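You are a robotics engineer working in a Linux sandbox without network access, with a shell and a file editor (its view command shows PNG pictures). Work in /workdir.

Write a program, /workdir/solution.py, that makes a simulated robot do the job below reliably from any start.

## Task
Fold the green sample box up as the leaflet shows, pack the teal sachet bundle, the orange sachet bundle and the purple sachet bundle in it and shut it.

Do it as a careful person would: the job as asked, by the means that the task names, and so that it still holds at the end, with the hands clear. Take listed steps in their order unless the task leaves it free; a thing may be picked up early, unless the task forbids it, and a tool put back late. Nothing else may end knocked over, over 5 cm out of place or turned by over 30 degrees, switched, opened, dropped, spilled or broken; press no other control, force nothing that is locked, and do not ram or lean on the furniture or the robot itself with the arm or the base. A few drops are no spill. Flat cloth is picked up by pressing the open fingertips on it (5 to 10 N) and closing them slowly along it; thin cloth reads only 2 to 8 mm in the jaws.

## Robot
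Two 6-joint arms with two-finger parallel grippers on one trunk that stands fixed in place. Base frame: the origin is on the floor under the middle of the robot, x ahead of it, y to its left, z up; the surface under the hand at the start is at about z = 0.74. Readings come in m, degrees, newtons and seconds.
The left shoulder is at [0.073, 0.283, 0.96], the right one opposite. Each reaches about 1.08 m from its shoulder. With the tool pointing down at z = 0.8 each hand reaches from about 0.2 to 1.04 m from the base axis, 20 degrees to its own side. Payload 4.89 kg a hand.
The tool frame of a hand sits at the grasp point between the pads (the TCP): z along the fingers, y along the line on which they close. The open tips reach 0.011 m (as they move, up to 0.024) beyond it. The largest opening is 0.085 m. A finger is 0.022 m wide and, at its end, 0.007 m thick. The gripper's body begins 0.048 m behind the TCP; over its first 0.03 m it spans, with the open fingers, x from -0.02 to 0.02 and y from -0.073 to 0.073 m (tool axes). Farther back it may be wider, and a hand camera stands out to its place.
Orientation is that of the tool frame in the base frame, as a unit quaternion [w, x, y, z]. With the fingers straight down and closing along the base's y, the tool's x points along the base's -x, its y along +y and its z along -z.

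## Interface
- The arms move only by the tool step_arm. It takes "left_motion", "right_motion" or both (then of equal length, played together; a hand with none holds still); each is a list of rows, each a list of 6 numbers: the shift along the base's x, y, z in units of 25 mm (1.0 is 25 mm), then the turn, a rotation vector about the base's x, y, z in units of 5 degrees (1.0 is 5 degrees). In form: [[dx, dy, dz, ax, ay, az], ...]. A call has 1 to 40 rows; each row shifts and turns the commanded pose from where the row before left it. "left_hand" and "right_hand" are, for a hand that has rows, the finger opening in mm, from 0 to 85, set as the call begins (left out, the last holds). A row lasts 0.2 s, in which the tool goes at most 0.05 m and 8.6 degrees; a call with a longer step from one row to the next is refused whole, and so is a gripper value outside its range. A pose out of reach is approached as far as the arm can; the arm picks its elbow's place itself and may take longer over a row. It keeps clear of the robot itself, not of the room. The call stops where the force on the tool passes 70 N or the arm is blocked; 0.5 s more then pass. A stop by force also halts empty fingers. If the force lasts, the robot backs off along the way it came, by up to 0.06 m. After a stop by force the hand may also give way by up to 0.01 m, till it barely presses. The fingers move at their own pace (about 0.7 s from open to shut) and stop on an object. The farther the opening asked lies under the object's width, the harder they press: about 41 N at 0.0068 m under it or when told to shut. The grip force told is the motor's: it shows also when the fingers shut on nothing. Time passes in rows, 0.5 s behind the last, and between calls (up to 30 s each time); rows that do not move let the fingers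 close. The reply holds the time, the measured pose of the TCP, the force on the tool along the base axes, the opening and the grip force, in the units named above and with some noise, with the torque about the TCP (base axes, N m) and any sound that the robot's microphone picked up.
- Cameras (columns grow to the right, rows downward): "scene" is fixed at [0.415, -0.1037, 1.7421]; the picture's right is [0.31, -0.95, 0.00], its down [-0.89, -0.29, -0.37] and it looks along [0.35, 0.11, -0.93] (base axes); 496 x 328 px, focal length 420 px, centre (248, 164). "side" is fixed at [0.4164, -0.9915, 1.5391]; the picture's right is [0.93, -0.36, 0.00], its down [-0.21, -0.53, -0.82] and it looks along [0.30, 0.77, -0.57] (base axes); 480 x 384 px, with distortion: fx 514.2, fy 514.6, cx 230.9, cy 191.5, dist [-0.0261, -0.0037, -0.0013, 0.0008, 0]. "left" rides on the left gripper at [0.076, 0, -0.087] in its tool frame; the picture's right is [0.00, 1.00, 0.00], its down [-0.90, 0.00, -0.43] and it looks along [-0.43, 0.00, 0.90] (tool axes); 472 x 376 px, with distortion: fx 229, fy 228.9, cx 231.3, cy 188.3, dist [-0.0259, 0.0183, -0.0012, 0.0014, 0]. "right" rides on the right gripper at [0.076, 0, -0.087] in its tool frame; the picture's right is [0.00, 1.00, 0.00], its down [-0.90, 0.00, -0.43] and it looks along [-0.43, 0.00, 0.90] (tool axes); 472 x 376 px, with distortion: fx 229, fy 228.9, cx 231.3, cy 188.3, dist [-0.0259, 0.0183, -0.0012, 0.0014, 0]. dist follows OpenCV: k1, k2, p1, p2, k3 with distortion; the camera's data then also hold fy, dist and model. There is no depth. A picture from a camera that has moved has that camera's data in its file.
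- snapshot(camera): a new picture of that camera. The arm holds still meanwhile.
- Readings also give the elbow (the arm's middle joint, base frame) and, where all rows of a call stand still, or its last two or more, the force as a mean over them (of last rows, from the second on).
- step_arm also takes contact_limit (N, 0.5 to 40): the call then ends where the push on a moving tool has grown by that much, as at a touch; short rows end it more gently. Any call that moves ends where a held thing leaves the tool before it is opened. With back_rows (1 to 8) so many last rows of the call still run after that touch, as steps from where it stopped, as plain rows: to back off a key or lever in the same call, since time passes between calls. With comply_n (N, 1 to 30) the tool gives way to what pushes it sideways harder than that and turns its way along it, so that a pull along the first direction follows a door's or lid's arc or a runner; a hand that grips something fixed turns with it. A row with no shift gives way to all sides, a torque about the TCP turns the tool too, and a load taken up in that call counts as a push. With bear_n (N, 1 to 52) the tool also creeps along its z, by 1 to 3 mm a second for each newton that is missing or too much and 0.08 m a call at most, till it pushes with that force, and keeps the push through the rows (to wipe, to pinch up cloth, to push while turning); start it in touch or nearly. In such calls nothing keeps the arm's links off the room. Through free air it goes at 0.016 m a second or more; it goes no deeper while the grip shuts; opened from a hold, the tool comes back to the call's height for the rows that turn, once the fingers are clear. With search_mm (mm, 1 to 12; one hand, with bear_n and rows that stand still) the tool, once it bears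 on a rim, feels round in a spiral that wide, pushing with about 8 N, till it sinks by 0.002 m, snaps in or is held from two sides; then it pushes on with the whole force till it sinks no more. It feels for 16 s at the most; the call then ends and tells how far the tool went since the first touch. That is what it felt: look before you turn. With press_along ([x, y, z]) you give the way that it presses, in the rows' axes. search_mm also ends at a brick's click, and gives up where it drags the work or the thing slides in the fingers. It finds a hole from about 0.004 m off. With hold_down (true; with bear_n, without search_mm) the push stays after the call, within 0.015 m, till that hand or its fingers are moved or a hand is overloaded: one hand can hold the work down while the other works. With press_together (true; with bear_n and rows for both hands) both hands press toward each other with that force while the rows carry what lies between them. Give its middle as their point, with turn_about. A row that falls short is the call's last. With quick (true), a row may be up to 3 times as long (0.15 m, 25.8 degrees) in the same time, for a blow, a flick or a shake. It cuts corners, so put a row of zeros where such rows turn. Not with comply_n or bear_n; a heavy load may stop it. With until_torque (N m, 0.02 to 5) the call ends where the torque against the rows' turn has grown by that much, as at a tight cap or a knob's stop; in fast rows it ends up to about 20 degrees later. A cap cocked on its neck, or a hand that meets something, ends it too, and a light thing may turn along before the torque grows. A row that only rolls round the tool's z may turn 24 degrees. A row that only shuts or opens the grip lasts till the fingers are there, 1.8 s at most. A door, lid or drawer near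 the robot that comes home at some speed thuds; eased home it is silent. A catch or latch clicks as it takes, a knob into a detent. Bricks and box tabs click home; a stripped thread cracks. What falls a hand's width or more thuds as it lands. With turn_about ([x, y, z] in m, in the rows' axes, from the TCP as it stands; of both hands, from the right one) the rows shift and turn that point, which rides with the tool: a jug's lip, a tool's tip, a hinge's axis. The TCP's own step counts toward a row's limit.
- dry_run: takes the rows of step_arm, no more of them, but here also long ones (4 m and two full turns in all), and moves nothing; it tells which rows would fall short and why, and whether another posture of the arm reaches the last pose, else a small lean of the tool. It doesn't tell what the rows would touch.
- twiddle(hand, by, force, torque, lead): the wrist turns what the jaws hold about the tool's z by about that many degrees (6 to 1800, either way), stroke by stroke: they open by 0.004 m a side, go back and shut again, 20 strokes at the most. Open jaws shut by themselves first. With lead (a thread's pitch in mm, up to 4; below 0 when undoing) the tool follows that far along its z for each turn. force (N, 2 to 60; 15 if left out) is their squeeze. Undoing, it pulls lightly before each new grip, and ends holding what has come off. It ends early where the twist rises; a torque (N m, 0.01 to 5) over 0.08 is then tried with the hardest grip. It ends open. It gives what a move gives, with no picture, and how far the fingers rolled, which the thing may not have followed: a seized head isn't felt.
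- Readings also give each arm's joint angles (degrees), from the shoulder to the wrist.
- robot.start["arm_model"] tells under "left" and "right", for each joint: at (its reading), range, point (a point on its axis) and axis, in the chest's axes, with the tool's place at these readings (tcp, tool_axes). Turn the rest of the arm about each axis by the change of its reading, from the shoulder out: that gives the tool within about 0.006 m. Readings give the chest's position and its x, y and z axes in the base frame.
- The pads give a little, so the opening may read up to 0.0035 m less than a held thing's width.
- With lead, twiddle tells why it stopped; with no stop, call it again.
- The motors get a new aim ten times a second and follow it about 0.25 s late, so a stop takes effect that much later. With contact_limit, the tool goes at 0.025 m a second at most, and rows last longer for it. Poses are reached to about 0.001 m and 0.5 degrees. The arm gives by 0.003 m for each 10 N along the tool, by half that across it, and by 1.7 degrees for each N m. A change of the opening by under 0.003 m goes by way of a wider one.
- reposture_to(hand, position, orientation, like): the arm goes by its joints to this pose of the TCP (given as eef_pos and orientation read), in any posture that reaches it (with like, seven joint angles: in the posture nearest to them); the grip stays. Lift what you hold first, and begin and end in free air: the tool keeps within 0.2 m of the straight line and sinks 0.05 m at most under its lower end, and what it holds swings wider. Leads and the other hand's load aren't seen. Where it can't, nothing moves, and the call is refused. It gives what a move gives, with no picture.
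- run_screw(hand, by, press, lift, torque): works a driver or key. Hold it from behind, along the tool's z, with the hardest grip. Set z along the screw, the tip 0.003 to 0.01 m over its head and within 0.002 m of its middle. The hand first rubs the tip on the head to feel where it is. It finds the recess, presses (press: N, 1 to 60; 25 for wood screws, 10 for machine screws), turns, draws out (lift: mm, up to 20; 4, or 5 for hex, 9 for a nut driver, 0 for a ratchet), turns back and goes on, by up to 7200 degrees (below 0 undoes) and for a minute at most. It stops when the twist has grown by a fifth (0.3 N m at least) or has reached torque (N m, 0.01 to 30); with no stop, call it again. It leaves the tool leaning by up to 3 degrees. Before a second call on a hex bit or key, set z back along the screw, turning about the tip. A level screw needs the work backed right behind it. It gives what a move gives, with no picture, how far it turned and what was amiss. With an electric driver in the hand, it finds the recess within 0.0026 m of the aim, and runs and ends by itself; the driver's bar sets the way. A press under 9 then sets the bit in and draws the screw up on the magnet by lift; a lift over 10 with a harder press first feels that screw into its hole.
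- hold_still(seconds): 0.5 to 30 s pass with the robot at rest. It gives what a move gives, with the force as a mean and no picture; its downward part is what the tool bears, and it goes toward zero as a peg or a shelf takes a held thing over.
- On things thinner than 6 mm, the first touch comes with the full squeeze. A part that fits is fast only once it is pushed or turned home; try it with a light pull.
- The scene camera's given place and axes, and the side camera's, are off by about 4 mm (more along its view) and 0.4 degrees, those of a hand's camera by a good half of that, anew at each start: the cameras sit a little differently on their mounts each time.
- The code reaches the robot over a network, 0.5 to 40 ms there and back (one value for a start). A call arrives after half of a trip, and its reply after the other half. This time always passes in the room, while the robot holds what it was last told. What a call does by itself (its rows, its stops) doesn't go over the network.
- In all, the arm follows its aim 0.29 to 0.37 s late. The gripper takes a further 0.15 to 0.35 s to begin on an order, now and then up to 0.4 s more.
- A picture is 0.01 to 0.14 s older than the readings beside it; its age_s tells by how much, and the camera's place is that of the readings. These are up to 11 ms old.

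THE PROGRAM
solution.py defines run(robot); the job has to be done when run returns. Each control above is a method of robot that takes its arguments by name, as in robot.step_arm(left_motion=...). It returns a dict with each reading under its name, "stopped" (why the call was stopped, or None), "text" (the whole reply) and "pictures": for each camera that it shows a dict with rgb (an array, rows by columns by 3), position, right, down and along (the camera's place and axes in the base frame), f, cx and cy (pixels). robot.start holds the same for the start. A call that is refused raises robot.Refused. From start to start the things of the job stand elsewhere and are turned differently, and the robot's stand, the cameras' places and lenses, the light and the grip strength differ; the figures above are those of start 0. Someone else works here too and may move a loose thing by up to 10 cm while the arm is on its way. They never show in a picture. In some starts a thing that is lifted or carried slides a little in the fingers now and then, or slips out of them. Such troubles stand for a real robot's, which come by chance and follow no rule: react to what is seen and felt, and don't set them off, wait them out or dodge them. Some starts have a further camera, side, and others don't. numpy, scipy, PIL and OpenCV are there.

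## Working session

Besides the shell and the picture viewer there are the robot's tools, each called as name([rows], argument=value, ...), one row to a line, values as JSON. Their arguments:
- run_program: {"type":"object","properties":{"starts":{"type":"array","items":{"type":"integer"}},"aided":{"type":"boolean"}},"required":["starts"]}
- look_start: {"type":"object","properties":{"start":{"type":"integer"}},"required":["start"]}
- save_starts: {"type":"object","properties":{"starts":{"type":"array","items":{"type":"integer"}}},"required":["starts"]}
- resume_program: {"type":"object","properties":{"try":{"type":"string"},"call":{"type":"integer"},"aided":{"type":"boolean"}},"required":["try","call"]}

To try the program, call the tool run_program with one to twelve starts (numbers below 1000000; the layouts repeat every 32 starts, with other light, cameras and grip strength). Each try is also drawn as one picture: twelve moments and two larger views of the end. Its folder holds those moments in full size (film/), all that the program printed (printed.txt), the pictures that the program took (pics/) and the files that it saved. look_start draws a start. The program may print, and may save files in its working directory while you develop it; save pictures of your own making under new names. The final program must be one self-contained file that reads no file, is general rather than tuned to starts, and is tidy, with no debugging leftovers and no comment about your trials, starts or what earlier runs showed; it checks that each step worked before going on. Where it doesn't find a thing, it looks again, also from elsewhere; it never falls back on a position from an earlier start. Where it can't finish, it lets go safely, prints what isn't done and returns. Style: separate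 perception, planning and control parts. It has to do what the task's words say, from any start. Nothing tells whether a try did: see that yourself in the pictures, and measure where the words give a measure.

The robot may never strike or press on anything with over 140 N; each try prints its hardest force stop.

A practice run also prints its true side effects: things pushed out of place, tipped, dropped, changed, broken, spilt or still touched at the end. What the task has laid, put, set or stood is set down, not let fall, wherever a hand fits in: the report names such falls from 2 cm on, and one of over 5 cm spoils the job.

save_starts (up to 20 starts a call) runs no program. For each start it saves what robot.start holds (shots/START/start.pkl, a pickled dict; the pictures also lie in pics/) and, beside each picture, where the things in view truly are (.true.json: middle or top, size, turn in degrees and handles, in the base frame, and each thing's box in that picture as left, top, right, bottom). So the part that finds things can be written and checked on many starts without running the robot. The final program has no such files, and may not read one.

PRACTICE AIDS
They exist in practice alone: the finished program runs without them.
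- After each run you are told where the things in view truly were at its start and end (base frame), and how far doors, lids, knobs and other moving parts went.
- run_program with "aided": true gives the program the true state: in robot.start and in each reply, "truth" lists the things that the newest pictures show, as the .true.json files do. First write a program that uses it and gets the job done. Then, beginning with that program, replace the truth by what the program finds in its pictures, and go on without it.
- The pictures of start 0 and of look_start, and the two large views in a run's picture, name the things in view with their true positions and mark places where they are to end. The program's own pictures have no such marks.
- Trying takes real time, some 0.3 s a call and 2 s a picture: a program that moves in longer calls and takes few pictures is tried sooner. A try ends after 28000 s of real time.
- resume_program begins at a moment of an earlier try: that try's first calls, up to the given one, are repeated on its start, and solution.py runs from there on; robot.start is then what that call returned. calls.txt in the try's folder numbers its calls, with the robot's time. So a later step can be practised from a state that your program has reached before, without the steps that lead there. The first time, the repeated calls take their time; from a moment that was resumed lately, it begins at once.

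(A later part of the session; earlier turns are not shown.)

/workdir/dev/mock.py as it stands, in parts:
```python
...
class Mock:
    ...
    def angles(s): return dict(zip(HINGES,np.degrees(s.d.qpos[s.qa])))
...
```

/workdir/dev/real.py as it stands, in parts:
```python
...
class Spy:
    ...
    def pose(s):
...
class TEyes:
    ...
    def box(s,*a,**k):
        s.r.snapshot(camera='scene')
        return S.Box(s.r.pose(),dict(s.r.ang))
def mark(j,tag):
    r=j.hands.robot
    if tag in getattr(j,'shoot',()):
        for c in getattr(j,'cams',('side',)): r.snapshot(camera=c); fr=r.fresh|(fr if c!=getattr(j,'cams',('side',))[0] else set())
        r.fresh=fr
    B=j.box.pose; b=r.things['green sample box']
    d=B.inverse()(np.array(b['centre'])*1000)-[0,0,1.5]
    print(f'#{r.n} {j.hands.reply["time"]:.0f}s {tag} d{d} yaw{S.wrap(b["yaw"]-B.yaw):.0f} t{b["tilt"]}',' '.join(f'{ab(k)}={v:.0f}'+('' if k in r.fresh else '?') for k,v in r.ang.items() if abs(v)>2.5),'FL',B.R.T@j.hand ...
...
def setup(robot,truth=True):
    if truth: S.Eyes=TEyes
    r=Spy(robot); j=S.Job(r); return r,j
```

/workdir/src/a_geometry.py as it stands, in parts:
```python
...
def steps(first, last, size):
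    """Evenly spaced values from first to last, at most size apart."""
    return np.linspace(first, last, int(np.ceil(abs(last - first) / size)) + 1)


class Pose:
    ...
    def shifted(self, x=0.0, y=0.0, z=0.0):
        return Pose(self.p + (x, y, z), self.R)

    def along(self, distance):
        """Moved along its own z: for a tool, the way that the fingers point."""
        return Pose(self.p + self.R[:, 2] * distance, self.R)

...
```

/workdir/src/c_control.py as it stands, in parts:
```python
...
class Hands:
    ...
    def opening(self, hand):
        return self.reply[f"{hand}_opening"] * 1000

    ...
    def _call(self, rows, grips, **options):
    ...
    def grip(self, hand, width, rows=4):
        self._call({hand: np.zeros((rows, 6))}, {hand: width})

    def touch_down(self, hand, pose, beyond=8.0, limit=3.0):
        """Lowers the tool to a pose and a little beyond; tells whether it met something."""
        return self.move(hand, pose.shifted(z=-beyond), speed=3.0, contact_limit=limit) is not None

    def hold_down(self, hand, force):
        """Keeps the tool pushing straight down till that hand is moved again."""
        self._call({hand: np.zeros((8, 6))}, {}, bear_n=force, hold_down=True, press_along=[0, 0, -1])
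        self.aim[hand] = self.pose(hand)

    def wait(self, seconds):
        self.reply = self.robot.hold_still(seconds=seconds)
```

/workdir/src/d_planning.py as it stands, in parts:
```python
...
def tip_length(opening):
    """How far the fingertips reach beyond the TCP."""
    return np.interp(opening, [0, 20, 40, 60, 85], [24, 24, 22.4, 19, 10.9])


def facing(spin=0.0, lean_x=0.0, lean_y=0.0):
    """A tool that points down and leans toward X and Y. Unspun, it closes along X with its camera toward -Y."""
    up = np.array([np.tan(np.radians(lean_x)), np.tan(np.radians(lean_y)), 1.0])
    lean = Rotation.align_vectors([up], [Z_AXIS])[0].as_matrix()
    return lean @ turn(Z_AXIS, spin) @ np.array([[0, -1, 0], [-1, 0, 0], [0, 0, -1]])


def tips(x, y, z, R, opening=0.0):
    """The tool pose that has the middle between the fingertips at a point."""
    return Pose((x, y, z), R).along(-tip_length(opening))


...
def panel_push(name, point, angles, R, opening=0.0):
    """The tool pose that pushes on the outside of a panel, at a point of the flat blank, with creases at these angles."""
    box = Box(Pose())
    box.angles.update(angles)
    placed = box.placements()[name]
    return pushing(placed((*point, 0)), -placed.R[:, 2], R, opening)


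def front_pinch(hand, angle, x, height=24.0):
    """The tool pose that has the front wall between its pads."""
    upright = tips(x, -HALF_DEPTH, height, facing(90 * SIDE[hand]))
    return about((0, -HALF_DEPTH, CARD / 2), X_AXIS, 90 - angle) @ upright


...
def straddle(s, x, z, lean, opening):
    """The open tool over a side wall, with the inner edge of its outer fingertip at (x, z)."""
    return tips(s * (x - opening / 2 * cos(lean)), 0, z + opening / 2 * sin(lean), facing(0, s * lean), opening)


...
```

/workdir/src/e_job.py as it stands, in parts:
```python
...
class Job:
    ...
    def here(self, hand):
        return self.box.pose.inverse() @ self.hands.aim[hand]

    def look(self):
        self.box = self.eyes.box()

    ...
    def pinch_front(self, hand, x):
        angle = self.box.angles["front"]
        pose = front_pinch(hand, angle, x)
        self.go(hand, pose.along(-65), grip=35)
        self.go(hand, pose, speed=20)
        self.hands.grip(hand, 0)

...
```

```bash
cd /workdir; ls runs/021_start22 runs/021_start22/pics runs/021_start22/film; cat runs/021_start22/printed.txt; cat dev/mock.py; cat dev/mk.py; cat dev/crop.py dev/sheet.py dev/last.sh
```

```text
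runs/021_start22:
calls.txt
film
film.png
pics
printed.txt
solution.py

runs/021_start22/film:
00_13s.png
01_33s.png
02_48s.png
03_68s.png
04_80s.png
05_104s.png
06_120s.png
07_146s.png
08_167s.png
09_186s.png
10_198s.png
11_224s.png

runs/021_start22/pics:
104_scene.json
104_scene.png
105_side.json
105_side.png
106_scene.json
106_scene.png
114_side.json
114_side.png
115_right.json
115_right.png
118_side.json
118_side.png
119_right.json
119_right.png
122_side.json
122_side.png
123_right.json
123_right.png
126_side.json
126_side.png
127_right.json
127_right.png
130_side.json
130_side.png
131_right.json
131_right.png
134_side.json
134_side.png
135_right.json
135_right.png
141_side.json
141_side.png
142_right.json
142_right.png
#10 199s under d[-4.9 -2.  40.5] yaw0 t9 front=57 back=70 lfe=81 lbe=78 rfe=79 rbe=79 ro=3 FL [-11.1  -2.4  -0.6] FR [10.7  2.6  0. ]
#11 200s down d[ 1.2  0.9 -0.5] yaw0 t0 front=88 back=69 lfe=81 lbe=78 rfe=79 rbe=79 ro=13 rt=9 ri=8 FL [-2.8 -0.1  4.4] FR [ 0.9  0.2 -0.1]
#14 204s raised d[ 1.2  0.9 -0.5] yaw0 t0 front=88 back=69 lfe=81 lbe=78 rfe=88 rbe=86 ro=82 rt=6 ri=5 FL [-0.3 -1.1  5.9] FR [1.  0.1 0.1]
#18 208s over d[ 0.2  0.9 -0.5] yaw0 t0 front=88 back=69 lfe=81 lbe=78 rfe=90 rbe=93 ro=90 rt=39 ri=13 FL [-2.9 -1.2  4.5] FR [3.  1.4 1.8]
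#21 210s straddle d[ 0.2  0.9 -0.5] yaw0 t0 front=88 back=69 lfe=81 lbe=78 rfe=90 rbe=100 ro=90 rt=64 ri=43 FL [-1.   0.1  4. ] FR [-0.2  0.3  3.8]
#22 212s c1 d[ 0.2  0.9 -0.5] yaw0 t0 front=88 back=69 lfe=81 lbe=78 rfe=90 rbe=95 ro=90 rt=53 ri=80 FL [-2.1  0.2  3.8] FR [-0.1  0.   3. ]
#25 213s c2 d[ 2.2  0.9 -0.5] yaw0 t0 front=88 back=69 lfe=81 lbe=78 rfe=89 rbe=89 ro=89 rt=46 ri=104 FL [ 1.3 -0.2  4.2] FR [ 3.3 -1.   9.3]
#26 214s closing d[ 2.2  0.9 -0.5] yaw0 t0 front=88 back=69 lfe=81 lbe=78 rfe=89 rbe=89 ro=89 rt=43 ri=112 FL [3.2 2.2 3.5] FR [-8.1 -2.5 13.4]
#29 216s squeezed d[ 2.2  0.9 -0.5] yaw0 t0 front=88 back=68 lfe=81 lbe=78 rfe=89 rbe=89 ro=89 rt=42 ri=113 FL [2.4 1.2 3.6] FR [-8.  -1.9 13.3]
   STOP stopped in row 4 (right hand): the held thing left the tool; the commanded pose is now the measured one
#35 224s side done d[ 2.2  0.9 -0.5] yaw0 t0 front=79 back=67 lfe=81? lbe=78? rfe=79 rbe=79 ro=48 rt=31 ri=62 FL [-0.3 -1.3  0.7] FR [-0.7 -0.3  0.6]
"""Own rough stand-in for the simulator: blank + two floating grippers."""
import numpy as np, mujoco, cv2, copy
from scipy.spatial.transform import Rotation as Rot
from scipy.spatial import ConvexHull
Z0=0.74
def rot(axis,deg):
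    a=np.array(axis,float); return Rot.from_rotvec(a/np.linalg.norm(a)*np.radians(deg)).as_matrix()
def wq(R):
    q=Rot.from_matrix(R).as_quat(); return np.array([q[3],q[0],q[1],q[2]])
DOWN=np.diag([-1.,1,-1])
def rectp(x0,x1,y0,y1): return [(x0,y0),(x1,y0),(x1,y1),(x0,y1)]
PAN={'base':(None,None,None,0,[rectp(-100,100,-51.5,51.5),rectp(-108.3,108.3,10,51.5),rectp(-108.3,108.3,-51.5,-10)]),
 'front':('base',(0,-51.5),(-1,0),210,[rectp(-105,105,-106.5,-51.5)]),
 'back':('base',(0,51.5),(1,0),210,[rectp(-105,105,51.5,106.5)]),
 'lid':('back',(0,106.5),(1,0),194,[rectp(-97,97,106.5,206.1)]),
 'flap':('lid',(0,206.1),(1,0),186,[[(-93,206.1),(93,206.1),(93,236),(87,250),(73,256),(-73,256),(-87,250),(-93,236)]])}
for n,s in(('right',1),('left',-1)):
    m=lambda P:[(s*x,y) for x,y in P]
    for w,t in(('front',-1),('back',1)):
        PAN[f'{n} {w} ear']=(w,(s*105,0),(0,-s),49,[m([(105,t*55),(153,t*55),(153,t*90),(128,t*104),(105,t*104)])])
    PAN[f'{n} outer']=('base',(s*108.3,0),(0,-s),105,[m(rectp(108.3,163.4,-52.5,52.5))])
    PAN[f'{n} top']=(f'{n} outer',(s*163.4,0),(0,-s),97,[m(rectp(163.4,170,-48.5,48.5))])
    PAN[f'{n} inner']=(f'{n} top',(s*170,0),(0,-s),97,[m([(170,-48.5),(223,-46),(223,46),(170,48.5)])])
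    PAN[f'{n} wing']=('lid',(s*97,0),(0,-s),91,[m([(97,109),(112,114),(125,126),(135,139),(144,152),(144,185),(97,200)])])
HINGES=[k for k in PAN if k!='base']
def tipz(w): return np.interp(w,[0,.02,.04,.06,.085],[.024,.024,.0224,.019,.0109])
class Refused(Exception): pass
class Mock:
    Refused=Refused
    def __init__(s,box=(0.69,0,-90),edge=0.625,bundles=(),seed=0,mu=0.45,noise=1.0,latch=True,my=0.2):
        s.rng=np.random.default_rng(seed); s.noise=noise; s.edge=edge; s.use_latch=latch
        meshes=[]; 
        def mesh(V):
            meshes.append(np.array(V,float)/1000); return f'm{len(meshes)-1}'
        def body(n):
            par,pv,ax,L,polys=PAN[n]
            x=f'<body name="{n}"'+(f' pos="{box[0]} {box[1]} {Z0+0.0015}" euler="0 0 {box[2]}"><freejoint name="box"/>' if par is None else
               f'><joint name="{n}" pos="{pv[0]/1000} {pv[1]/1000} 0" axis="{ax[0]} {ax[1]} 0" range="-60 135" damping="{0.004*L/210}" armature="2e-5" stiffness="1" solreflimit="0.007 1" solimplimit="0.99 0.999 0.001"/>')
            for P in polys: x+=f'<geom type="mesh" mesh="{mesh([(a,b,c) for a,b in P for c in(-1.5,1.5)])}" density="183" friction="{mu}" rgba=".2 .6 .3 1" contype="1" conaffinity="7"/>'
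            for k in PAN:
                if PAN[k][0]==n: x+=body(k)
            return x+'</body>'
        B=body('base'); H=''; EQ=''; ACT=''
        def prism(yz,hx): return [(x,y,z) for y,z in yz for x in(-hx,hx)]
        for h,y in(('left',.3),('right',-.3)):
            ct=f'contype="{8 if h=="left" else 16}" conaffinity="{7+(16 if h=="left" else 8)}" friction="{mu}" density="0"'
            H+=f'<body name="{h}_aim" mocap="true" pos="0.6 {y} 1.02" quat="0 0 1 0"/><body name="{h}_hand" pos="0.6 {y} 1.02" quat="0 0 1 0" gravcomp="1"><freejoint/><inertial pos="0 0 0" mass="2" diaginertia="0.1 0.1 0.1"/>'
            G=[prism([(-37,-48),(37,-48),(62,-60),(-62,-60),(62,-72),(-62,-72),(38,-92),(-38,-92)],20),
               prism([(24,-25),(30,-25),(62,-62),(50,-62)],14),prism([(-24,-25),(-30,-25),(-62,-62),(-50,-62)],14),
               [(40*np.cos(a),40*np.sin(a),z) for a in np.arange(12)*np.pi/6 for z in(-88,-290)],
               [(x,y_,z) for x in(65,102) for y_ in(-22,22) for z in(-78,-118)],[(x,y_,z) for x in(30,70) for y_ in(-15,15) for z in(-108,-124)],
               [(x,y_,z) for x in(-27,-55) for y_ in(-22,22) for z in(-75,-124)]]
            for i,V in enumerate(G): H+=f'<geom name="{h}_body{i}" type="mesh" mesh="{mesh(V)}" {ct} rgba=".35 .35 .4 1"/>'
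            for j,t in enumerate((1,-1)):
                H+=f'<body name="{h}_f{j}" gravcomp="1"><inertial pos="0 0 0" mass="0.1" diaginertia="1e-4 1e-4 1e-4"/><joint name="{h}_y{j}" type="slide" axis="0 {t} 0" range="0 0.0425" damping="40" armature="0.3"/><joint name="{h}_z{j}" type="slide" axis="0 0 1" armature="0.3"/>'
                F=[prism([(t*a,24-b) for a,b in[(0,0),(4,0),(6.5,1.3),(9,4),(12,8),(12,37),(0,37)]],11),prism([(t*a,24-b) for a,b in[(4,37),(13,34),(28,45),(30,68),(8,68)]],13)]
                for i,V in enumerate(F): H+=f'<geom name="{h}_fin{j}{i}" type="mesh" mesh="{mesh(V)}" {ct} priority="1" solref="0.01 1" solimp="0.998 0.9995 0.001" rgba=".2 .2 .2 1"/>'
                H+='</body>'
                EQ+=f'<joint joint1="{h}_z{j}" joint2="{h}_y{j}" polycoef="0 0.08 -4 -120 0" solref="0.007 1" solimp="0.99 0.999 0.001"/>'
            EQ+=f'<joint joint1="{h}_y0" joint2="{h}_y1" solref="0.007 1" solimp="0.99 0.999 0.001"/>'
            ACT+=f'<position name="{h}" joint="{h}_y0" kp="12000" forcerange="-82 82"/>'
            EQ+=f'<weld body1="{h}_aim" body2="{h}_hand" solref="-2000 -90" solimp="0.9 0.9 0.001"/>'
            H+='</body>'
        for n in('left','right'):
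            for k in('outer','top','inner'): EQ+=f'<joint name="latch {n} {k}" joint1="{n} {k}" polycoef="1.5708 0 0 0 0" active="false" solref="0.02 1"/>'
        U=''
        for i,(x,y,a) in enumerate(bundles):
            U+=f'<body name="b{i}" pos="{x} {y} {Z0+.011}" euler="0 0 {a}"><freejoint/><geom type="mesh" mesh="{mesh([(a_,b_,c_) for a_ in(-34.5,34.5) for b_ in(-26,26) for c_ in(-11,11)])}" mass="0.03" friction="{mu}" contype="2" conaffinity="7" rgba="{["0 .6 .6",".9 .5 .1",".5 .2 .7"][i]} 1"/></body>'
        s.nb=len(bundles)
        T=f'<geom name="table" type="box" pos="{edge+.35} 0 {Z0-.02}" size=".35 .7 .02" friction="{mu}" contype="4" conaffinity="3" rgba=".8 .75 .65 1"/>'
        A=''.join(f'<mesh name="m{i}" vertex="{" ".join(map(str,V.ravel()))}"/>' for i,V in enumerate(meshes))
        xml=f'<mujoco><option timestep="0.002" jacobian="sparse" integrator="implicitfast" cone="elliptic" impratio="200"><flag multiccd="enable"/></option><default><geom solref="0.007 1" solimp="0.99 0.998 0.0005"/></default><asset>{A}</asset><worldbody>{T}{B}{H}{U}</worldbody><equality>{EQ}</equality><actuator>{ACT}</actuator></mujoco>'
        s.m=m=mujoco.MjModel.from_xml_string(xml); s.d=d=mujoco.MjData(m)
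        s.jid=np.array([m.joint(n).id for n in HINGES]); s.qa=m.jnt_qposadr[s.jid]
        s.My=np.array([PAN[n][3] for n in HINGES])/210*my; s.tmax=np.full(len(HINGES),np.radians(14))
        s.rest=np.zeros(len(HINGES)); s.cmd={}; s.open={}; s.gcur={}; s.hg={}; s.off={}; s.press={}
        for h,y in(('left',.3),('right',-.3)):
            s.cmd[h]=[np.array([.6,y,1.02]),DOWN.copy()]; s.open[h]=s.gcur[h]=.085; s.off[h]=np.zeros(3); s.press[h]=None
            for j in(0,1): d.joint(f'{h}_y{j}').qpos=.0425; d.joint(f'{h}_z{j}').qpos=-.013
            s.hg[h]=np.array([m.geom(g).name.startswith(h+'_') for g in range(m.ngeom)])
        for e in range(m.neq):
            if m.eq_type[e]==mujoco.mjtEq.mjEQ_WELD: m.eq_solref[e]=[-130,-12]
        s.hulls={}; s.film=[]; s.film_dt=None; s.tf=0; s.hits={}; s.sounds=[]; s.fmax=0; s.tag=''
        s._run(0.2); s.start=s._reply()
    def save(s):
        return dict(q=s.d.qpos.copy(),v=s.d.qvel.copy(),t=s.d.time,eq=s.d.eq_active.copy(),**{k:copy.deepcopy(getattr(s,k)) for k in('tmax','rest','cmd','open','gcur','off','press')})
    def load(s,S):
        s.d.qpos[:]=S['q']; s.d.qvel[:]=S['v']; s.d.time=S['t']; s.d.eq_active[:]=S['eq']
        for k in('tmax','rest','cmd','open','gcur','off','press'): setattr(s,k,copy.deepcopy(S[k]))
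        s._run(0.1); s.start=s._reply()
    def _tick(s):
        m,d=s.m,s.d
        s.tmax=np.maximum(s.tmax,d.qpos[s.qa]); s.rest=rest=s.rest+np.maximum(0,0.665*(d.qpos[s.qa]-np.radians(14))-s.rest)*0.01/1.2
        m.qpos_spring[s.qa]=rest; m.jnt_stiffness[s.jid]=s.My/(s.tmax-rest)
        for i,h in enumerate(('left','right')):
            d.mocap_pos[i]=s.cmd[h][0]+s.off[h]; q=np.zeros(4); mujoco.mju_mat2Quat(q,s.cmd[h][1].ravel()); d.mocap_quat[i]=q
            s.gcur[h]+=np.clip((s.open[h] if s.open[h]>0 else -0.007)-s.gcur[h],-.0012,.0012); d.ctrl[i]=s.gcur[h]/2
        mujoco.mj_step(m,d,5)
    def _slow(s):
        d,m=s.d,s.m
        if s.use_latch:
            for n in('left','right'):
                a=np.degrees([d.joint(f'{n} {k}').qpos[0] for k in('outer','top','inner')])
                Rb=d.body('base').xmat.reshape(3,3); sg=1 if n=='right' else -1; b=d.body(f'{n} inner')
                t=Rb.T@(b.xpos+b.xmat.reshape(3,3)@[sg*.223,0,0]-d.body('base').xpos)
                if abs(t[0]*sg-.103)<.003 and t[2]<.006 and abs(a[0]-90)<8 and not d.eq_active[m.eq(f'latch {n} top').id]:
                    for k in('outer','top','inner'): d.eq_active[m.eq(f'latch {n} {k}').id]=1
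                    s.sounds.append('click')
        F={h:np.zeros(3) for h in s.hg}; f6=np.zeros(6)
        g=d.contact.geom
        for h in s.hg:
            for i in np.nonzero(s.hg[h][g[:,0]]!=s.hg[h][g[:,1]])[0]:
                mujoco.mj_contactForce(m,d,i,f6); c=d.contact[i]; w=s.hg[h][g[i,1]]
                F[h]+=(1 if w else -1)*c.frame.reshape(3,3).T@f6[:3]
                me,ot=m.geom(g[i,1 if w else 0]),m.geom(g[i,0 if w else 1])
                if not(me.name[-5:] in('fin00','fin10')) or ot.name:
                    k=(s.tag,me.name,ot.name or m.body(ot.bodyid[0]).name); s.hits[k]=max(s.hits.get(k,0),round(f6[0],1))
            s.fmax=max(s.fmax,np.linalg.norm(F[h]))
        s.F=F
        if s.film_dt and d.time>=s.tf: s.tf=d.time+s.film_dt; s.film.append((d.time,s.tag,d.geom_xpos.copy(),d.geom_xmat.copy(),s.angles()))
    def _run(s,T,bear=None):
        for i in range(max(1,int(round(T/0.05)))):
            for _ in range(5): s._tick()
            s._slow()
            for h,p in s.press.items():
                if p: s.cmd[h][0]=s.cmd[h][0]+p[1]*np.clip((p[0]+s.F[h]@p[1])*0.002,-.02,.02)*0.05
    def angles(s): return dict(zip(HINGES,np.degrees(s.d.qpos[s.qa])))
    def state(s):
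        b=s.d.body('base'); return b.xpos.copy(),b.xmat.reshape(3,3).copy(),s.angles()
    def bundles(s): return [(s.d.body(f'b{i}').xpos.copy(),s.d.body(f'b{i}').xmat.reshape(3,3).copy()) for i in range(s.nb)]
    def _reply(s,stopped=None):
        r=dict(stopped=stopped,time=s.d.time,text=' '.join(s.sounds),pictures={}); s.sounds=[]
        for i,h in enumerate(('left','right')):
            b=s.d.body(h+'_hand'); r[h+'_eef_pos']=b.xpos.copy(); r[h+'_orientation']=b.xquat.copy()
            r[h+'_force']=s.F[h]+s.rng.normal(0,.5,3); r[h+'_mean force']=s.F[h]+s.rng.normal(0,.15,3)
            r[h+'_opening']=2*s.d.joint(h+'_y0').qpos[0]; r[h+'_grasp_force']=abs(s.d.actuator_force[i])/2
        return r
    def step_arm(s,left_motion=None,right_motion=None,left_hand=None,right_hand=None,contact_limit=None,bear_n=None,hold_down=False,press_along=None):
        M={h:np.array(x,float) for h,x in(('left',left_motion),('right',right_motion)) if x is not None}
        for h,g in(('left',left_hand),('right',right_hand)):
            if g is not None: assert h in M and 0<=g<=85; s.open[h]=g/1000
        n=len(next(iter(M.values()))); assert 1<=n<=40
        E={}
        for h,x in M.items():
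            assert len(x)==n and np.linalg.norm(x[:,:3],axis=1).max()<=2.0001 and np.linalg.norm(x[:,3:],axis=1).max()<=1.7201
            L=np.linalg.norm(x[:,:3],axis=1).sum()*.025
            E[h]=(s.rng.normal(0,s.noise*(.0002+.0006*min(1,L/.1)),3)-s.off[h])/n if L>0 else np.zeros(3)
            s.press[h]=None
            if bear_n: a=np.array(press_along,float) if press_along is not None else s.cmd[h][1][:,2]; s.press[h]=(bear_n,a/np.linalg.norm(a))
        F0={h:s.F[h].copy() for h in M}; stopped=None
        for i in range(n):
            T=0.2
            if contact_limit: T=max(T,max(np.linalg.norm(x[i,:3]) for x in M.values()))
            k=int(np.ceil(T/0.05-1e-6))
            dR={h:Rot.from_rotvec(np.radians(x[i,3:]*5)/k/5).as_matrix() for h,x in M.items()}
            for j in range(k):
                for _ in range(5):
                    for h,x in M.items():
                        s.cmd[h]=[s.cmd[h][0]+x[i,:3]*.025/k/5,dR[h]@s.cmd[h][1]]; s.off[h]=s.off[h]+E[h]/k/5
                    s._tick()
                s._slow()
                for h,p in s.press.items():
                    if p: s.cmd[h][0]=s.cmd[h][0]+p[1]*np.clip((p[0]+s.F[h]@p[1])*0.002,-.02,.02)*0.05
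                for h,x in M.items():
                    v=x[i,:3]; nv=np.linalg.norm(v)
                    if np.linalg.norm(s.F[h])>70: stopped='force'
                    if contact_limit and nv>0 and -(s.F[h]-F0[h])@v/nv>contact_limit: stopped='touch'
                if stopped: break
            if stopped: break
        if stopped:
            for h in M: s.cmd[h][0]=s.d.body(h+'_hand').xpos-s.off[h]
        s._run(0.5)
        if not hold_down:
            for h in M: s.press[h]=None
        return s._reply(stopped)
    def hold_still(s,seconds): s._run(seconds); return s._reply()
    # ---- drawing
    def faces(s,g):
        if g not in s.hulls:
            m=s.m
            if m.geom_type[g]==mujoco.mjtGeom.mjGEOM_BOX: V=np.array([(a,b,c) for a in(-1,1) for b in(-1,1) for c in(-1,1)])*m.geom_size[g]
            else: i=m.geom_dataid[g]; V=m.mesh_vert[m.mesh_vertadr[i]:][:m.mesh_vertnum[i]].astype(float)
            Fs=[]; eqs=[]
            for e in ConvexHull(V).equations:
                if any(np.abs(e-q).max()<1e-3 for q in eqs): continue
                eqs.append(e); P=V[np.abs(V@e[:3]+e[3])<2e-5]; c=P.mean(0); u=P[0]-c; v=np.cross(e[:3],u)
                Fs.append((e[:3],P[np.argsort(np.arctan2((P-c)@v,(P-c)@u))]))
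            s.hulls[g]=Fs
        return s.hulls[g]
    def draw(s,fr=None,az=200,el=25,c=None,scale=900,size=(400,300)):
        xp,xm=(fr[2],fr[3]) if fr else (s.d.geom_xpos,s.d.geom_xmat)
        c=np.array(c) if c is not None else xp[1]+[0,0,.07]
        a,e=np.radians([az,el]); w=np.array([np.cos(a)*np.cos(e),np.sin(a)*np.cos(e),np.sin(e)]); u=np.array([-np.sin(a),np.cos(a),0]); v=np.cross(u,w)
        C=np.array([u,v,w]); W,H=size; img=np.full((H,W,3),235,np.uint8); zb=np.full((H,W),-9.)
        for g in range(s.m.ngeom):
            R=C@xm[g].reshape(3,3); t=C@(xp[g]-c)
            for n,P in s.faces(g):
                n=R@n
                if n[2]<0.02: continue
                Q=P@R.T+t; q=Q[:,:2]*scale+[W/2,H/2]; x0,y0=np.clip(np.floor(q.min(0)).astype(int)-1,0,[W,H]); x1,y1=np.clip(np.ceil(q.max(0)).astype(int)+2,0,[W,H])
                if x1<=x0 or y1<=y0: continue
                mk=np.zeros((y1-y0,x1-x0),np.uint8); pq=np.round((q-[x0,y0])*16).astype(np.int32); cv2.fillPoly(mk,[pq],1,shift=4); cv2.polylines(mk,[pq],True,2,1,shift=4)
                X,Y=np.meshgrid((np.arange(x0,x1)-W/2)/scale,(np.arange(y0,y1)-H/2)/scale)
                z=np.clip((n@Q[0]-n[0]*X-n[1]*Y)/n[2],Q[:,2].min(),Q[:,2].max()); ok=(mk>0)&(z>zb[y0:y1,x0:x1]); zb[y0:y1,x0:x1][ok]=z[ok]
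                col=np.clip(s.m.geom_rgba[g,:3]*255*(0.7+0.6*abs(n@[.35,-.5,.79])),0,255)
                if s.hg['left'][g]: col=np.clip(col*[1,1,1.6]+20,0,255)
                if s.hg['right'][g]: col=np.clip(col*[1.6,1,1]+20,0,255)
                img[y0:y1,x0:x1][ok]=col; img[y0:y1,x0:x1][ok&(mk==2)]=col*.6
        if fr: cv2.putText(img,f'{fr[0]:.0f} {fr[1]}',(3,12),0,.4,(0,0,0),1)
        return img
    def sheet(s,path,n=12,cols=4,t0=0,t1=1e9,**kw):
        F=[f for f in s.film if t0<=f[0]<=t1]; I=[s.draw(F[int(i)],**kw) for i in np.linspace(0,len(F)-1,n)]
        cv2.imwrite(path,np.vstack([np.hstack(I[i:i+cols]) for i in range(0,n,cols)])[...,::-1])
if __name__=='__main__':
    import time; t=time.time(); r=Mock(); r.film_dt=.5; print(sum(r.m.body_mass[1:18]))
    r.step_arm(left_motion=[[.3,-1,-.8,0,0,0]]*12,left_hand=0); print(r._reply()['left_eef_pos'],r._reply()['left_opening'])
    x=r.step_arm(left_motion=[[0,0,-.1,0,0,0]]*12,contact_limit=3); print(x['left_eef_pos'],x['left_force'],r.cmd['left'][0])
    x=r.step_arm(left_motion=[[0]*6]*5,bear_n=30,hold_down=True); print(x['left_eef_pos'],x['left_force'],r.cmd['left'][0]+r.off['left'])
    print(r.d.time,time.time()-t); r.sheet('/workdir/dev/a.png',4)
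"""harness: job on the mock with true state"""
import sys,pickle,time; sys.path.insert(0,'/workdir/dev')
import numpy as np, build, mock
np.set_printoptions(precision=1,suppress=True,linewidth=160)
S=build.module()
def ab(n): return ''.join(w[0] for w in n.split()) if ' ' in n else n
class TEyes:
    err=0.8
    def __init__(s,robot): s.r=robot
    def box(s,*a,**k):
        p,R,A=s.r.state(); g=s.r.rng; y=np.degrees(np.arctan2(R[1,0],R[0,0]))
        return S.Box(S.lying(*(p[:2]*1000+g.normal(0,s.err,2)),740,y+g.normal(0,.3*s.err)),{k:v+g.normal(0,s.err) for k,v in A.items()})
S.Eyes=TEyes
def mark(j,tag):
    r=j.hands.robot; p,R,A=r.state(); B=j.box.pose
    d=B.inverse()(p*1000)-[0,0,1.5]; Q=B.R.T@R
    if not getattr(j,'quiet',0): print(f'{r.d.time:4.0f} {tag:14s} d{d} rpy{S.Rotation.from_matrix(Q).as_rotvec(degrees=True)}',' '.join(f'{ab(k)}={v:.0f}' for k,v in A.items() if abs(v)>2.5),'FL',B.R.T@r.F['left'],'FR',B.R.T@r.F['right'])
    r.tag=tag
S.Job.mark=mark
def setup(load=None,**kw):
    r=mock.Mock(**kw); r.film_dt=.25
    if load: r.load(pickle.load(open(f'/workdir/dev/st_{load}.pkl','rb')))
    j=S.Job(r); j.look(); return r,j
def keep(r,name): pickle.dump(r.save(),open(f'/workdir/dev/st_{name}.pkl','wb'))
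def hits(r):
    for k,v in r.hits.items():
        if v>0: print('  hit',k,v)
    r.hits={}
import sys,cv2,numpy as np
# crop.py out cols scale x0 y0 x1 y1 files
o,c,s=sys.argv[1],int(sys.argv[2]),float(sys.argv[3]); x0,y0,x1,y1=map(int,sys.argv[4:8]); I=[]
for f in sys.argv[8:]:
    i=cv2.resize(cv2.imread(f)[y0:y1,x0:x1],None,fx=s,fy=s,interpolation=cv2.INTER_CUBIC); cv2.putText(i,f.split('/')[-1],(2,12),0,.4,(0,255,255),1); I.append(i)
while len(I)%c: I.append(I[0]*0)
cv2.imwrite(o,np.vstack([np.hstack(I[k:k+c]) for k in range(0,len(I),c)]))
import sys
from PIL import Image, ImageDraw
def sheet(files,out,cols=4,scale=1.0,labels=None):
    ims=[Image.open(f).convert('RGB') for f in files]
    w=int(max(i.width for i in ims)*scale); h=int(max(i.height for i in ims)*scale)
    rows=(len(ims)+cols-1)//cols
    S=Image.new('RGB',(w*cols,h*rows))
    for k,im in enumerate(ims):
        im=im.resize((int(im.width*scale),int(im.height*scale)),Image.LANCZOS)
        ImageDraw.Draw(im).text((3,3),labels[k] if labels else files[k][-28:],fill=(255,255,0))
        S.paste(im,((k%cols)*w,(k//cols)*h))
    S.save(out)
if __name__=='__main__':
    sheet(sys.argv[4:],sys.argv[1],int(sys.argv[2]),float(sys.argv[3]))
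ls -d /workdir/runs/* | tail -1
```

```bash
cd /workdir; python3 dev/crop.py dev/a.png 3 1.3 60 60 420 330 runs/021_start22/pics/{115,119,123,127,131,135}_right.png; ls pics | head -30; ls start0/pics
```

```text
000_left.json
000_left.png
000_right.json
000_right.png
000_scene.json
000_scene.png
000_side.json
000_side.png
```

View /workdir/dev/a.png

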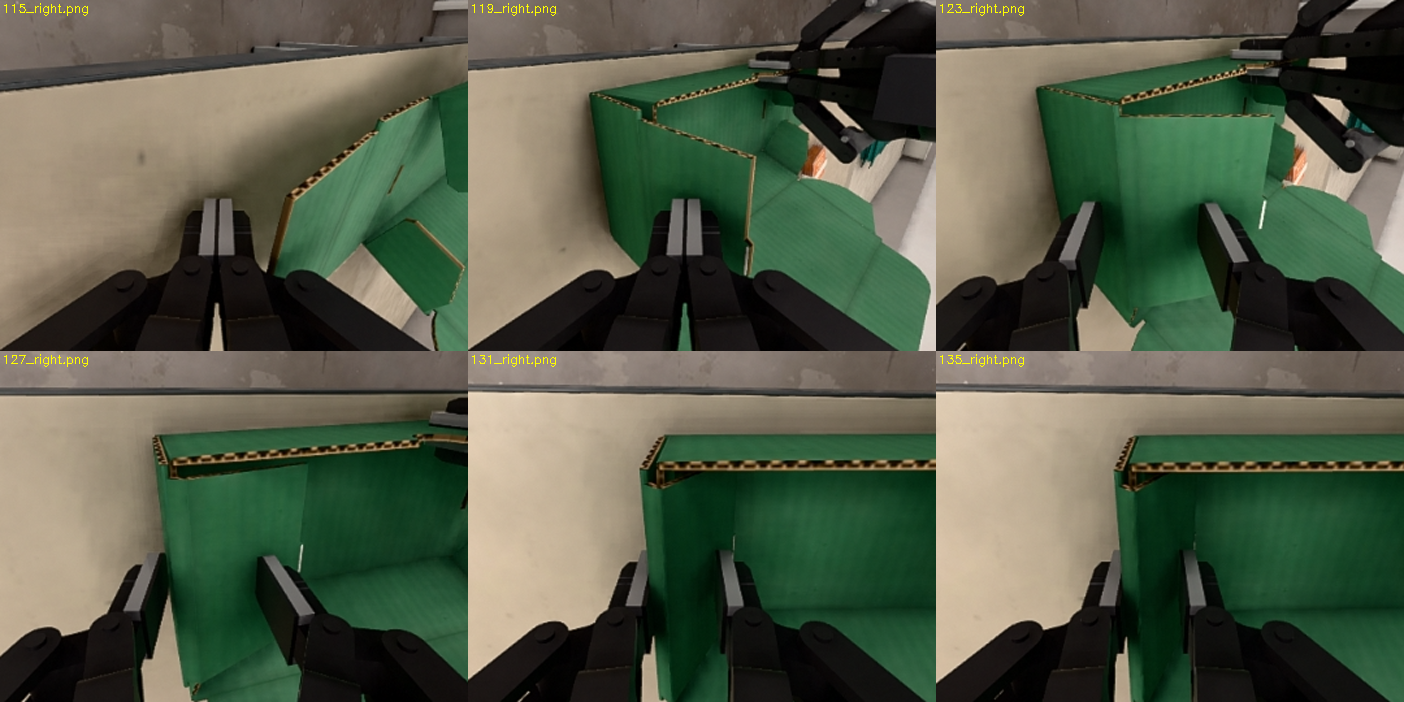

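```bash
cd /workdir; python3 - <<'E'
import re
p='src/c_control.py'; s=open(p).read()
s=s.replace('''    def hold_down(self, hand, force):
        """Keeps the tool pushing straight down till that hand is moved again."""
        self._call({hand: np.zeros((8, 6))}, {}, bear_n=force, hold_down=True, press_along=[0, 0, -1])
''','''    def hold_down(self, hand, force, grip=None, rows=8):
        """Keeps the tool pushing straight down till that hand is moved again."""
        self._call({hand: np.zeros((rows, 6))}, {} if grip is None else {hand: grip},
                   bear_n=force, hold_down=True, press_along=[0, 0, -1])
''')
open(p,'w').write(s)
E
cat > solution.py <<'E'
import sys; sys.path.insert(0,"/workdir/dev")
from real import *
globals().update({k:v for k,v in vars(S).items() if not k.startswith('__')})
def run(robot):
    r,j=setup(robot); r.snapshot(camera='side'); j.look(); r.ang['front']=78; j.box.angles['front']=78
    j.shoot=('on ears','pressed','raised','straddle','squeezed','side done'); j.cams=('side','right')
    hand,holder,s='right','left',1; self=j
    R = facing(0, 40 * s)
    outer, top, inner = (f"{hand} {part}" for part in ("outer", "top", "inner"))
    self.go(hand, tips(262 * s, -10, 60, R), tips(262 * s, -10, 8, R), grip=0)
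    x = -35 * s
    self.pinch_front(holder, x)
    self.go(holder, front_pinch(holder, 60, x).shifted(z=68), speed=10, swing=4)
    self.go(hand, tips(205 * s, -10, 8, R), speed=20)
    self.mark("under")
    self.go(holder, front_pinch(holder, 88, x).shifted(z=-2), speed=10, swing=4)
    R = facing(0, 48 * s)
    arc=[panel_push(inner, (202 * s, -10), {outer: angle}, R) for angle in steps(10, 86, 6)]
    self.go(hand, *arc); self.hands.wait(2)
    self.go(hand, *arc[:3:-1])
    self.hands.grip(holder,30,2); self.go(holder,self.here(holder).along(-70))
    self.look(); self.mark('pre-raised')
    Rh=facing(-90*s,0,-10)
    self.go(holder,tips(-110*s,0,110,Rh,48),tips(-110*s,2,66,Rh,48),grip=48)
    self.hands.touch_down(holder,self.box.pose@tips(-110*s,2,52,Rh,48))
    self.mark('on ears'); print(self.here(holder).along(tip_length(48)).p)
    for w in (48,38,28,18,10):
        self.hands.hold_down(holder,14,w,5); self.mark(f'w{w}'); print(self.here(holder).along(tip_length(w)).p)
    self.hands.hold_down(holder,28); self.look(); self.mark('pressed')
    self.go(hand,*arc[4:])
    self.mark("raised")
    self.go(hand, straddle(s, 147, 54, 48, 46), grip=46)
    self.go(hand, straddle(s, 128, 53, 48, 46), straddle(s, 110, 45, 48, 46), speed=5)
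    self.mark("over")
    self.go(hand, *[straddle(s, 110, np.interp(lean, [14, 48], [36, 45]), lean, 46) for lean in steps(48, 14, 4)])
    self.mark("straddle")
    self.go(hand, straddle(s, 110, 32, 7, 33), grip=33)
    self.mark("c1")
    self.go(hand, straddle(s, 110, 26, 0, 22), grip=22)
    self.mark("c2")
    self.go(hand, straddle(s, 110, 22, 0, 12), grip=12)
    self.mark("closing")
    self.hands.grip(hand, 0); print(self.hands.opening(hand))
    self.mark("squeezed")
    self.hands.grip(hand, 22, 2)
    self.mark("side done")
E
```

```text
(no output)
```

resume_program(try="020_start22", call=77, aided=true)

```text
start 22: the program ran to its end; ended at 260 s after 45 calls; force stops 0; side effects: sample lid is still touched; sample right dust is still touched; sample left back ear is still touched; sample right inner is still touched; sample left front ear is still touched; picture: runs/022_start22/film.png
truly, at the start (base frame, m): green sample box middle [0.752, -0.021, 0.741], turned -67.0 degrees; teal sachet bundle middle [0.996, 0.259, 0.751], turned 124.0 degrees; green sample box inside top [0.756, -0.02, 0.743], turned -67.0 degrees; orange sachet bundle middle [0.826, 0.293, 0.751], turned -156.0 degrees; purple sachet bundle middle [0.91, -0.363, 0.751], turned 117.0 degrees; green sample box left inner wall middle [0.675, 0.16, 0.741], turned to 0.0 degrees (shut 90.0, open 0.0); green sample box left wall top middle [0.686, 0.132, 0.741], turned to 0.0 degrees (shut 90.0, open 0.0); green sample box left front ear middle [0.631, 0.065, 0.741], turned to -0.0 degrees (shut 90.0, open 0.0); green sample box left outer wall middle [0.698, 0.104, 0.741], turned to -0.0 degrees (shut 90.0, open 0.0); green sample box left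 back ear middle [0.773, 0.126, 0.741], turned to 0.0 degrees (shut 90.0, open 0.0); green sample box right front ear middle [0.731, -0.169, 0.741], turned to -0.0 degrees (shut 90.0, open 0.0); green sample box right inner wall middle [0.829, -0.202, 0.741], turned to 0.0 degrees (shut 90.0, open 0.0); green sample box right wall top middle [0.818, -0.175, 0.741], turned to 0.0 degrees (shut 90.0, open 0.0); green sample box right outer wall middle [0.805, -0.146, 0.741], turned to -0.0 degrees (shut 90.0, open 0.0); green sample box left lid wing middle [0.85, 0.148, 0.741], turned to 0.0 degrees (shut 90.0, open 0.0); green sample box front wall middle [0.679, -0.052, 0.741], turned to 0.0 degrees (shut 90.0, open 0.0)
truly, at the end (base frame, m): green sample box middle [0.7, 0.004, 0.741], turned -88.0 degrees; teal sachet bundle middle [0.996, 0.259, 0.751], turned 124.0 degrees; green sample box inside top [0.704, 0.004, 0.743], turned -88.0 degrees; orange sachet bundle middle [0.826, 0.293, 0.751], turned -156.0 degrees; purple sachet bundle middle [0.91, -0.363, 0.751], turned 117.0 degrees; green sample box right wall top middle [0.703, -0.103, 0.8], turned to 19.6 degrees (shut 90.0, open 0.0); green sample box right inner wall middle [0.703, -0.091, 0.778], turned to 136.2 degrees (shut 90.0, open 0.0); green sample box right outer wall middle [0.704, -0.104, 0.769], turned to 90.4 degrees (shut 90.0, open 0.0); green sample box left front ear middle [0.667, 0.112, 0.767], turned to 79.5 degrees (shut 90.0, open 0.0); green sample box right front ear middle [0.675, -0.102, 0.767], turned to 89.9 degrees (shut 90.0, open 0.0); green sample box left back ear middle [0.725, 0.115, 0.767], turned to 77.4 degrees (shut 90.0, open 0.0); green sample box left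 outer wall middle [0.695, 0.14, 0.742], turned to 0.4 degrees (shut 90.0, open 0.0); green sample box right lid wing middle [0.753, -0.111, 0.847], turned to -4.4 degrees (shut 90.0, open 0.0); green sample box left lid wing middle [0.744, 0.122, 0.847], turned to -0.6 degrees (shut 90.0, open 0.0); green sample box left wall top middle [0.694, 0.171, 0.742], turned to -0.2 degrees (shut 90.0, open 0.0); green sample box left inner wall middle [0.693, 0.201, 0.742], turned to 0.8 degrees (shut 90.0, open 0.0)
truly, parts that move: green sample box left inner wall turns from 90 (shut) to 0 (open) degrees: 0 at the start, 0 to 0.9 on the way, 0.8 at the end; green sample box left wall top turns from 90 (shut) to 0 (open) degrees: 0 at the start, -1 to 0 on the way, -0.2 at the end; green sample box left front ear turns from 90 (shut) to 0 (open) degrees: -0 at the start, -0 to 81.2 on the way, 79.5 at the end; green sample box left outer wall turns from 90 (shut) to 0 (open) degrees: -0 at the start, -0 to 1.5 on the way, 0.4 at the end; green sample box left back ear turns from 90 (shut) to 0 (open) degrees: 0 at the start, 0 to 78.1 on the way, 77.4 at the end; green sample box right front ear turns from 90 (shut) to 0 (open) degrees: -0 at the start, -0 to 90.2 on the way, 89.9 at the end; green sample box right inner wall turns from 90 (shut) to 0 (open) degrees: 0 at the start, 0 to 138 on the way, 136.2 at the end; green sample box right wall top turns from 90 (shut) to 0 (open) degrees: 0 at the start, 0 to 23 on the way, 19.6 at the end
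  0.2 -0.8] FR [-0.4  0.3  0.4]
#19 216s on ears d[ 0.1 -0.3 -0.5] yaw0 t0 front=79? back=69? lfe=81 lbe=78 rfe=79 rbe=79 ro=39 rt=4 ri=10 FL [ 0.   0.6 -0.3] FR [ 0.6 -0.3 -0.9]
[-109.6    1.4   56.9]
#20 218s w48 d[ 0.1 -0.3 -0.5] yaw0 t0 front=79? back=69? lfe=81 lbe=78 rfe=85 rbe=79 ro=36 rt=4 ri=10 FL [-0.6 -0.4  7.2] FR [ 0.   0.2 -0.2]
[-109.4    1.3   47.9]
#21 225s w38 d[ 0.1 -0.3  0.5] yaw0 t0 front=79? back=69? lfe=81 lbe=78 rfe=88 rbe=88 ro=35 rt=4 ri=10 FL [-0.5 -1.3 13.6] FR [ 0.  -0.1 -0. ]
[-109.2    2.    35.1]
#22 231s w28 d[ 0.1 -0.3  0.5] yaw0 t0 front=79? back=69? lfe=80 lbe=78 rfe=88 rbe=88 ro=35 rt=4 ri=9 FL [-1.3 -2.  14.2] FR [-0.2 -0.  -0.1]
[-109.2    2.    33.5]
#23 234s w18 d[1.1 1.7 0.5] yaw0 t0 front=79? back=69? lfe=80 lbe=77 rfe=87 rbe=88 ro=35 rt=4 ri=9 FL [-1.  -0.6 13.3] FR [-0.  0.  0.]
[-109.3    2.4   34.5]
#24 241s w10 d[1.1 1.7 0.5] yaw0 t0 front=79? back=69? lfe=79 lbe=76 rfe=87 rbe=87 ro=35 rt=4 ri=9 FL [-1.7 -2.9 13.8] FR [ 0.2  0.3 -0. ]
[-109.4    1.4   35.8]
#28 243s pressed d[0.  0.  0.5] yaw0 t0 front=79? back=69? lfe=79 lbe=76 rfe=88 rbe=88 ro=35 rt=4 ri=9 FL [-3.4 -5.8 26.3] FR [ 0.1 -0.3 -0.1]
#31 246s raised d[0.  0.  0.5] yaw0 t1 front=79? back=69? lfe=79 lbe=76 rfe=89 rbe=89 ro=77 rt=7 ri=12 rw=-3 FL [-3.8 -7.2 29.4] FR [ 1.3 -0.7  0.1]
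#33 251s over d[ 0.   0.  -0.5] yaw0 t0 front=79? back=69? lfe=79 lbe=77 rfe=89 rbe=89 ro=89 rt=23 ri=30 rw=-5 FL [-1.6 -2.4 28.6] FR [ 4.4 -0.3  3.2]
#36 253s straddle d[ 0.   0.  -0.5] yaw0 t0 front=79? back=69? lfe=79 lbe=77 rfe=90 rbe=90 ro=90 rt=23 ri=80 rw=-4 FL [ 0.6 -1.2 28.9] FR [ 3.8 -3.5  8.8]
   STOP stopped in row 1 (right hand): the held thing left the tool; the commanded pose is now the measured one
#37 254s c1 d[0.  1.  0.5] yaw0 t0 front=79? back=69? lfe=79 lbe=77 rfe=90 rbe=90 ro=90 rt=21 ri=110 rw=-4 FL [-1.9 -2.2 28.1] FR [ 2.4 -0.6  1.3]
#38 256s c2 d[-1.   3.  -0.5] yaw1 t0 front=79? back=69? lfe=80 lbe=77 rfe=89 rbe=90 ro=90 rt=20 ri=130 rw=-3 FL [-2.6 -1.8 28.4] FR [17.7  1.4 24.5]
#39 257s closing d[-1.   3.  -0.5] yaw1 t0 front=79? back=69? lfe=80 lbe=77 rfe=90 rbe=90 ro=90 rt=18 ri=138 rw=-4 FL [-1.2  0.2 27. ] FR [ 2.3  1.9 26.5]
15.2
#42 259s squeezed d[-1.   3.  -0.5] yaw1 t0 front=79? back=69? lfe=80 lbe=77 rfe=90 rbe=90 ro=91 rt=23 ri=136 rw=-4 FL [-2.1 -1.3 28.3] FR [ 2.2  2.6 26.4]
#45 260s side done d[-1.   3.  -0.5] yaw1 t0 front=79? back=69? lfe=80 lbe=77 rfe=90 rbe=90 ro=90 rt=20 ri=136 rw=-4 FL [-2.4 -1.3 28.2] FR [ 9.3  1.5 27.9]
```

```bash
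cd /workdir; ls runs/022_start22/pics | grep png | tr '\n' ' '; python3 dev/crop.py dev/a.png 3 1.3 60 60 420 330 $(ls runs/022_start22/pics/*_right.png); python3 dev/crop.py dev/b.png 3 2.5 130 110 330 290 $(ls runs/022_start22/pics/*_side.png | tail -6)
```

```text
105_scene.png 106_side.png 107_scene.png 122_scene.png 125_side.png 126_right.png 135_scene.png 136_side.png 137_right.png 139_side.png 140_right.png 144_side.png 145_right.png 151_side.png 152_right.png 154_side.png 155_right.png 
```

View /workdir/dev/a.png

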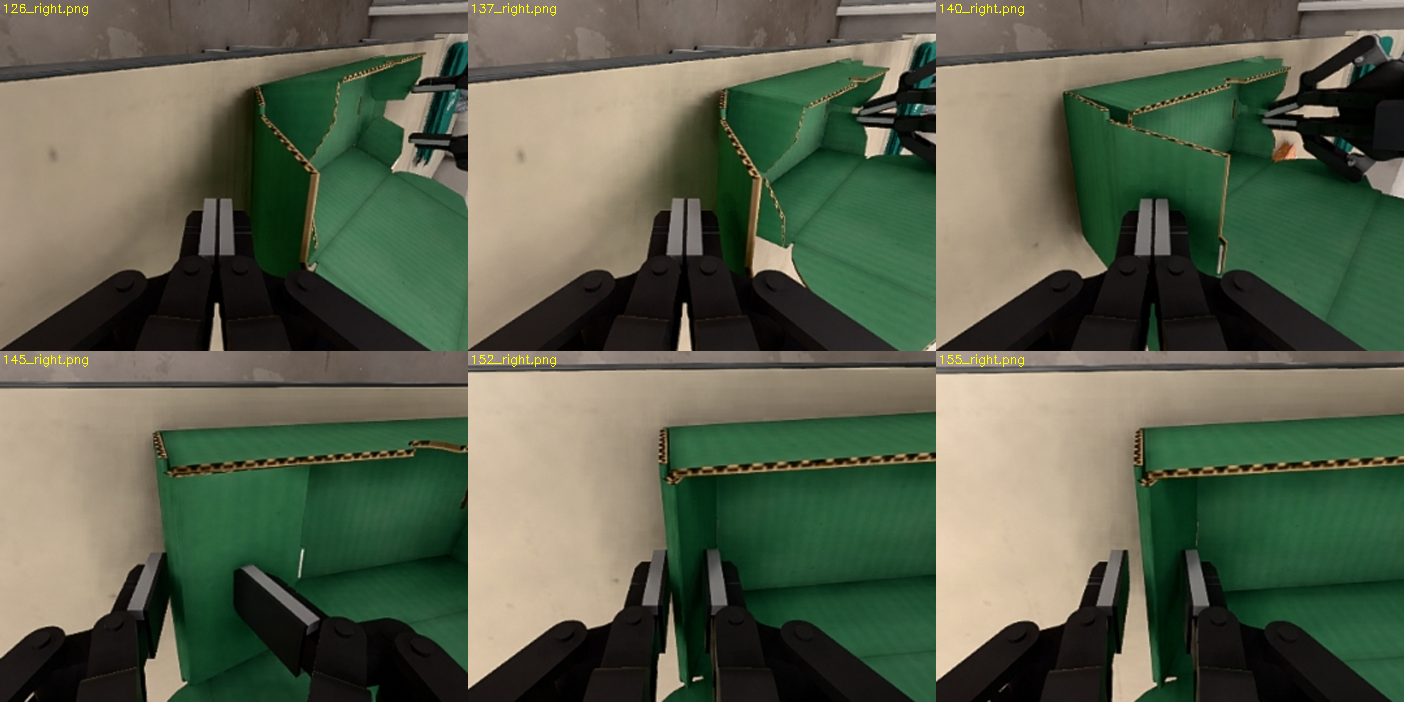

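```bash
cd /workdir; python3 dev/crop.py dev/b.png 2 5 330 40 460 150 runs/022_start22/pics/{126,137}_right.png; cp dev/b.png /tmp/b1.png; python3 dev/crop.py dev/b.png 2 3 60 100 280 300 runs/022_start22/pics/{125,136}_side.png; python3 - <<'E'
import cv2,numpy as np
a=cv2.imread('/tmp/b1.png'); b=cv2.imread('/workdir/dev/b.png'); w=min(a.shape[1],b.shape[1])
cv2.imwrite('/workdir/dev/b.png',np.vstack([a[:,:w],b[:,:w]]))
E
```

```text
(no output)
```

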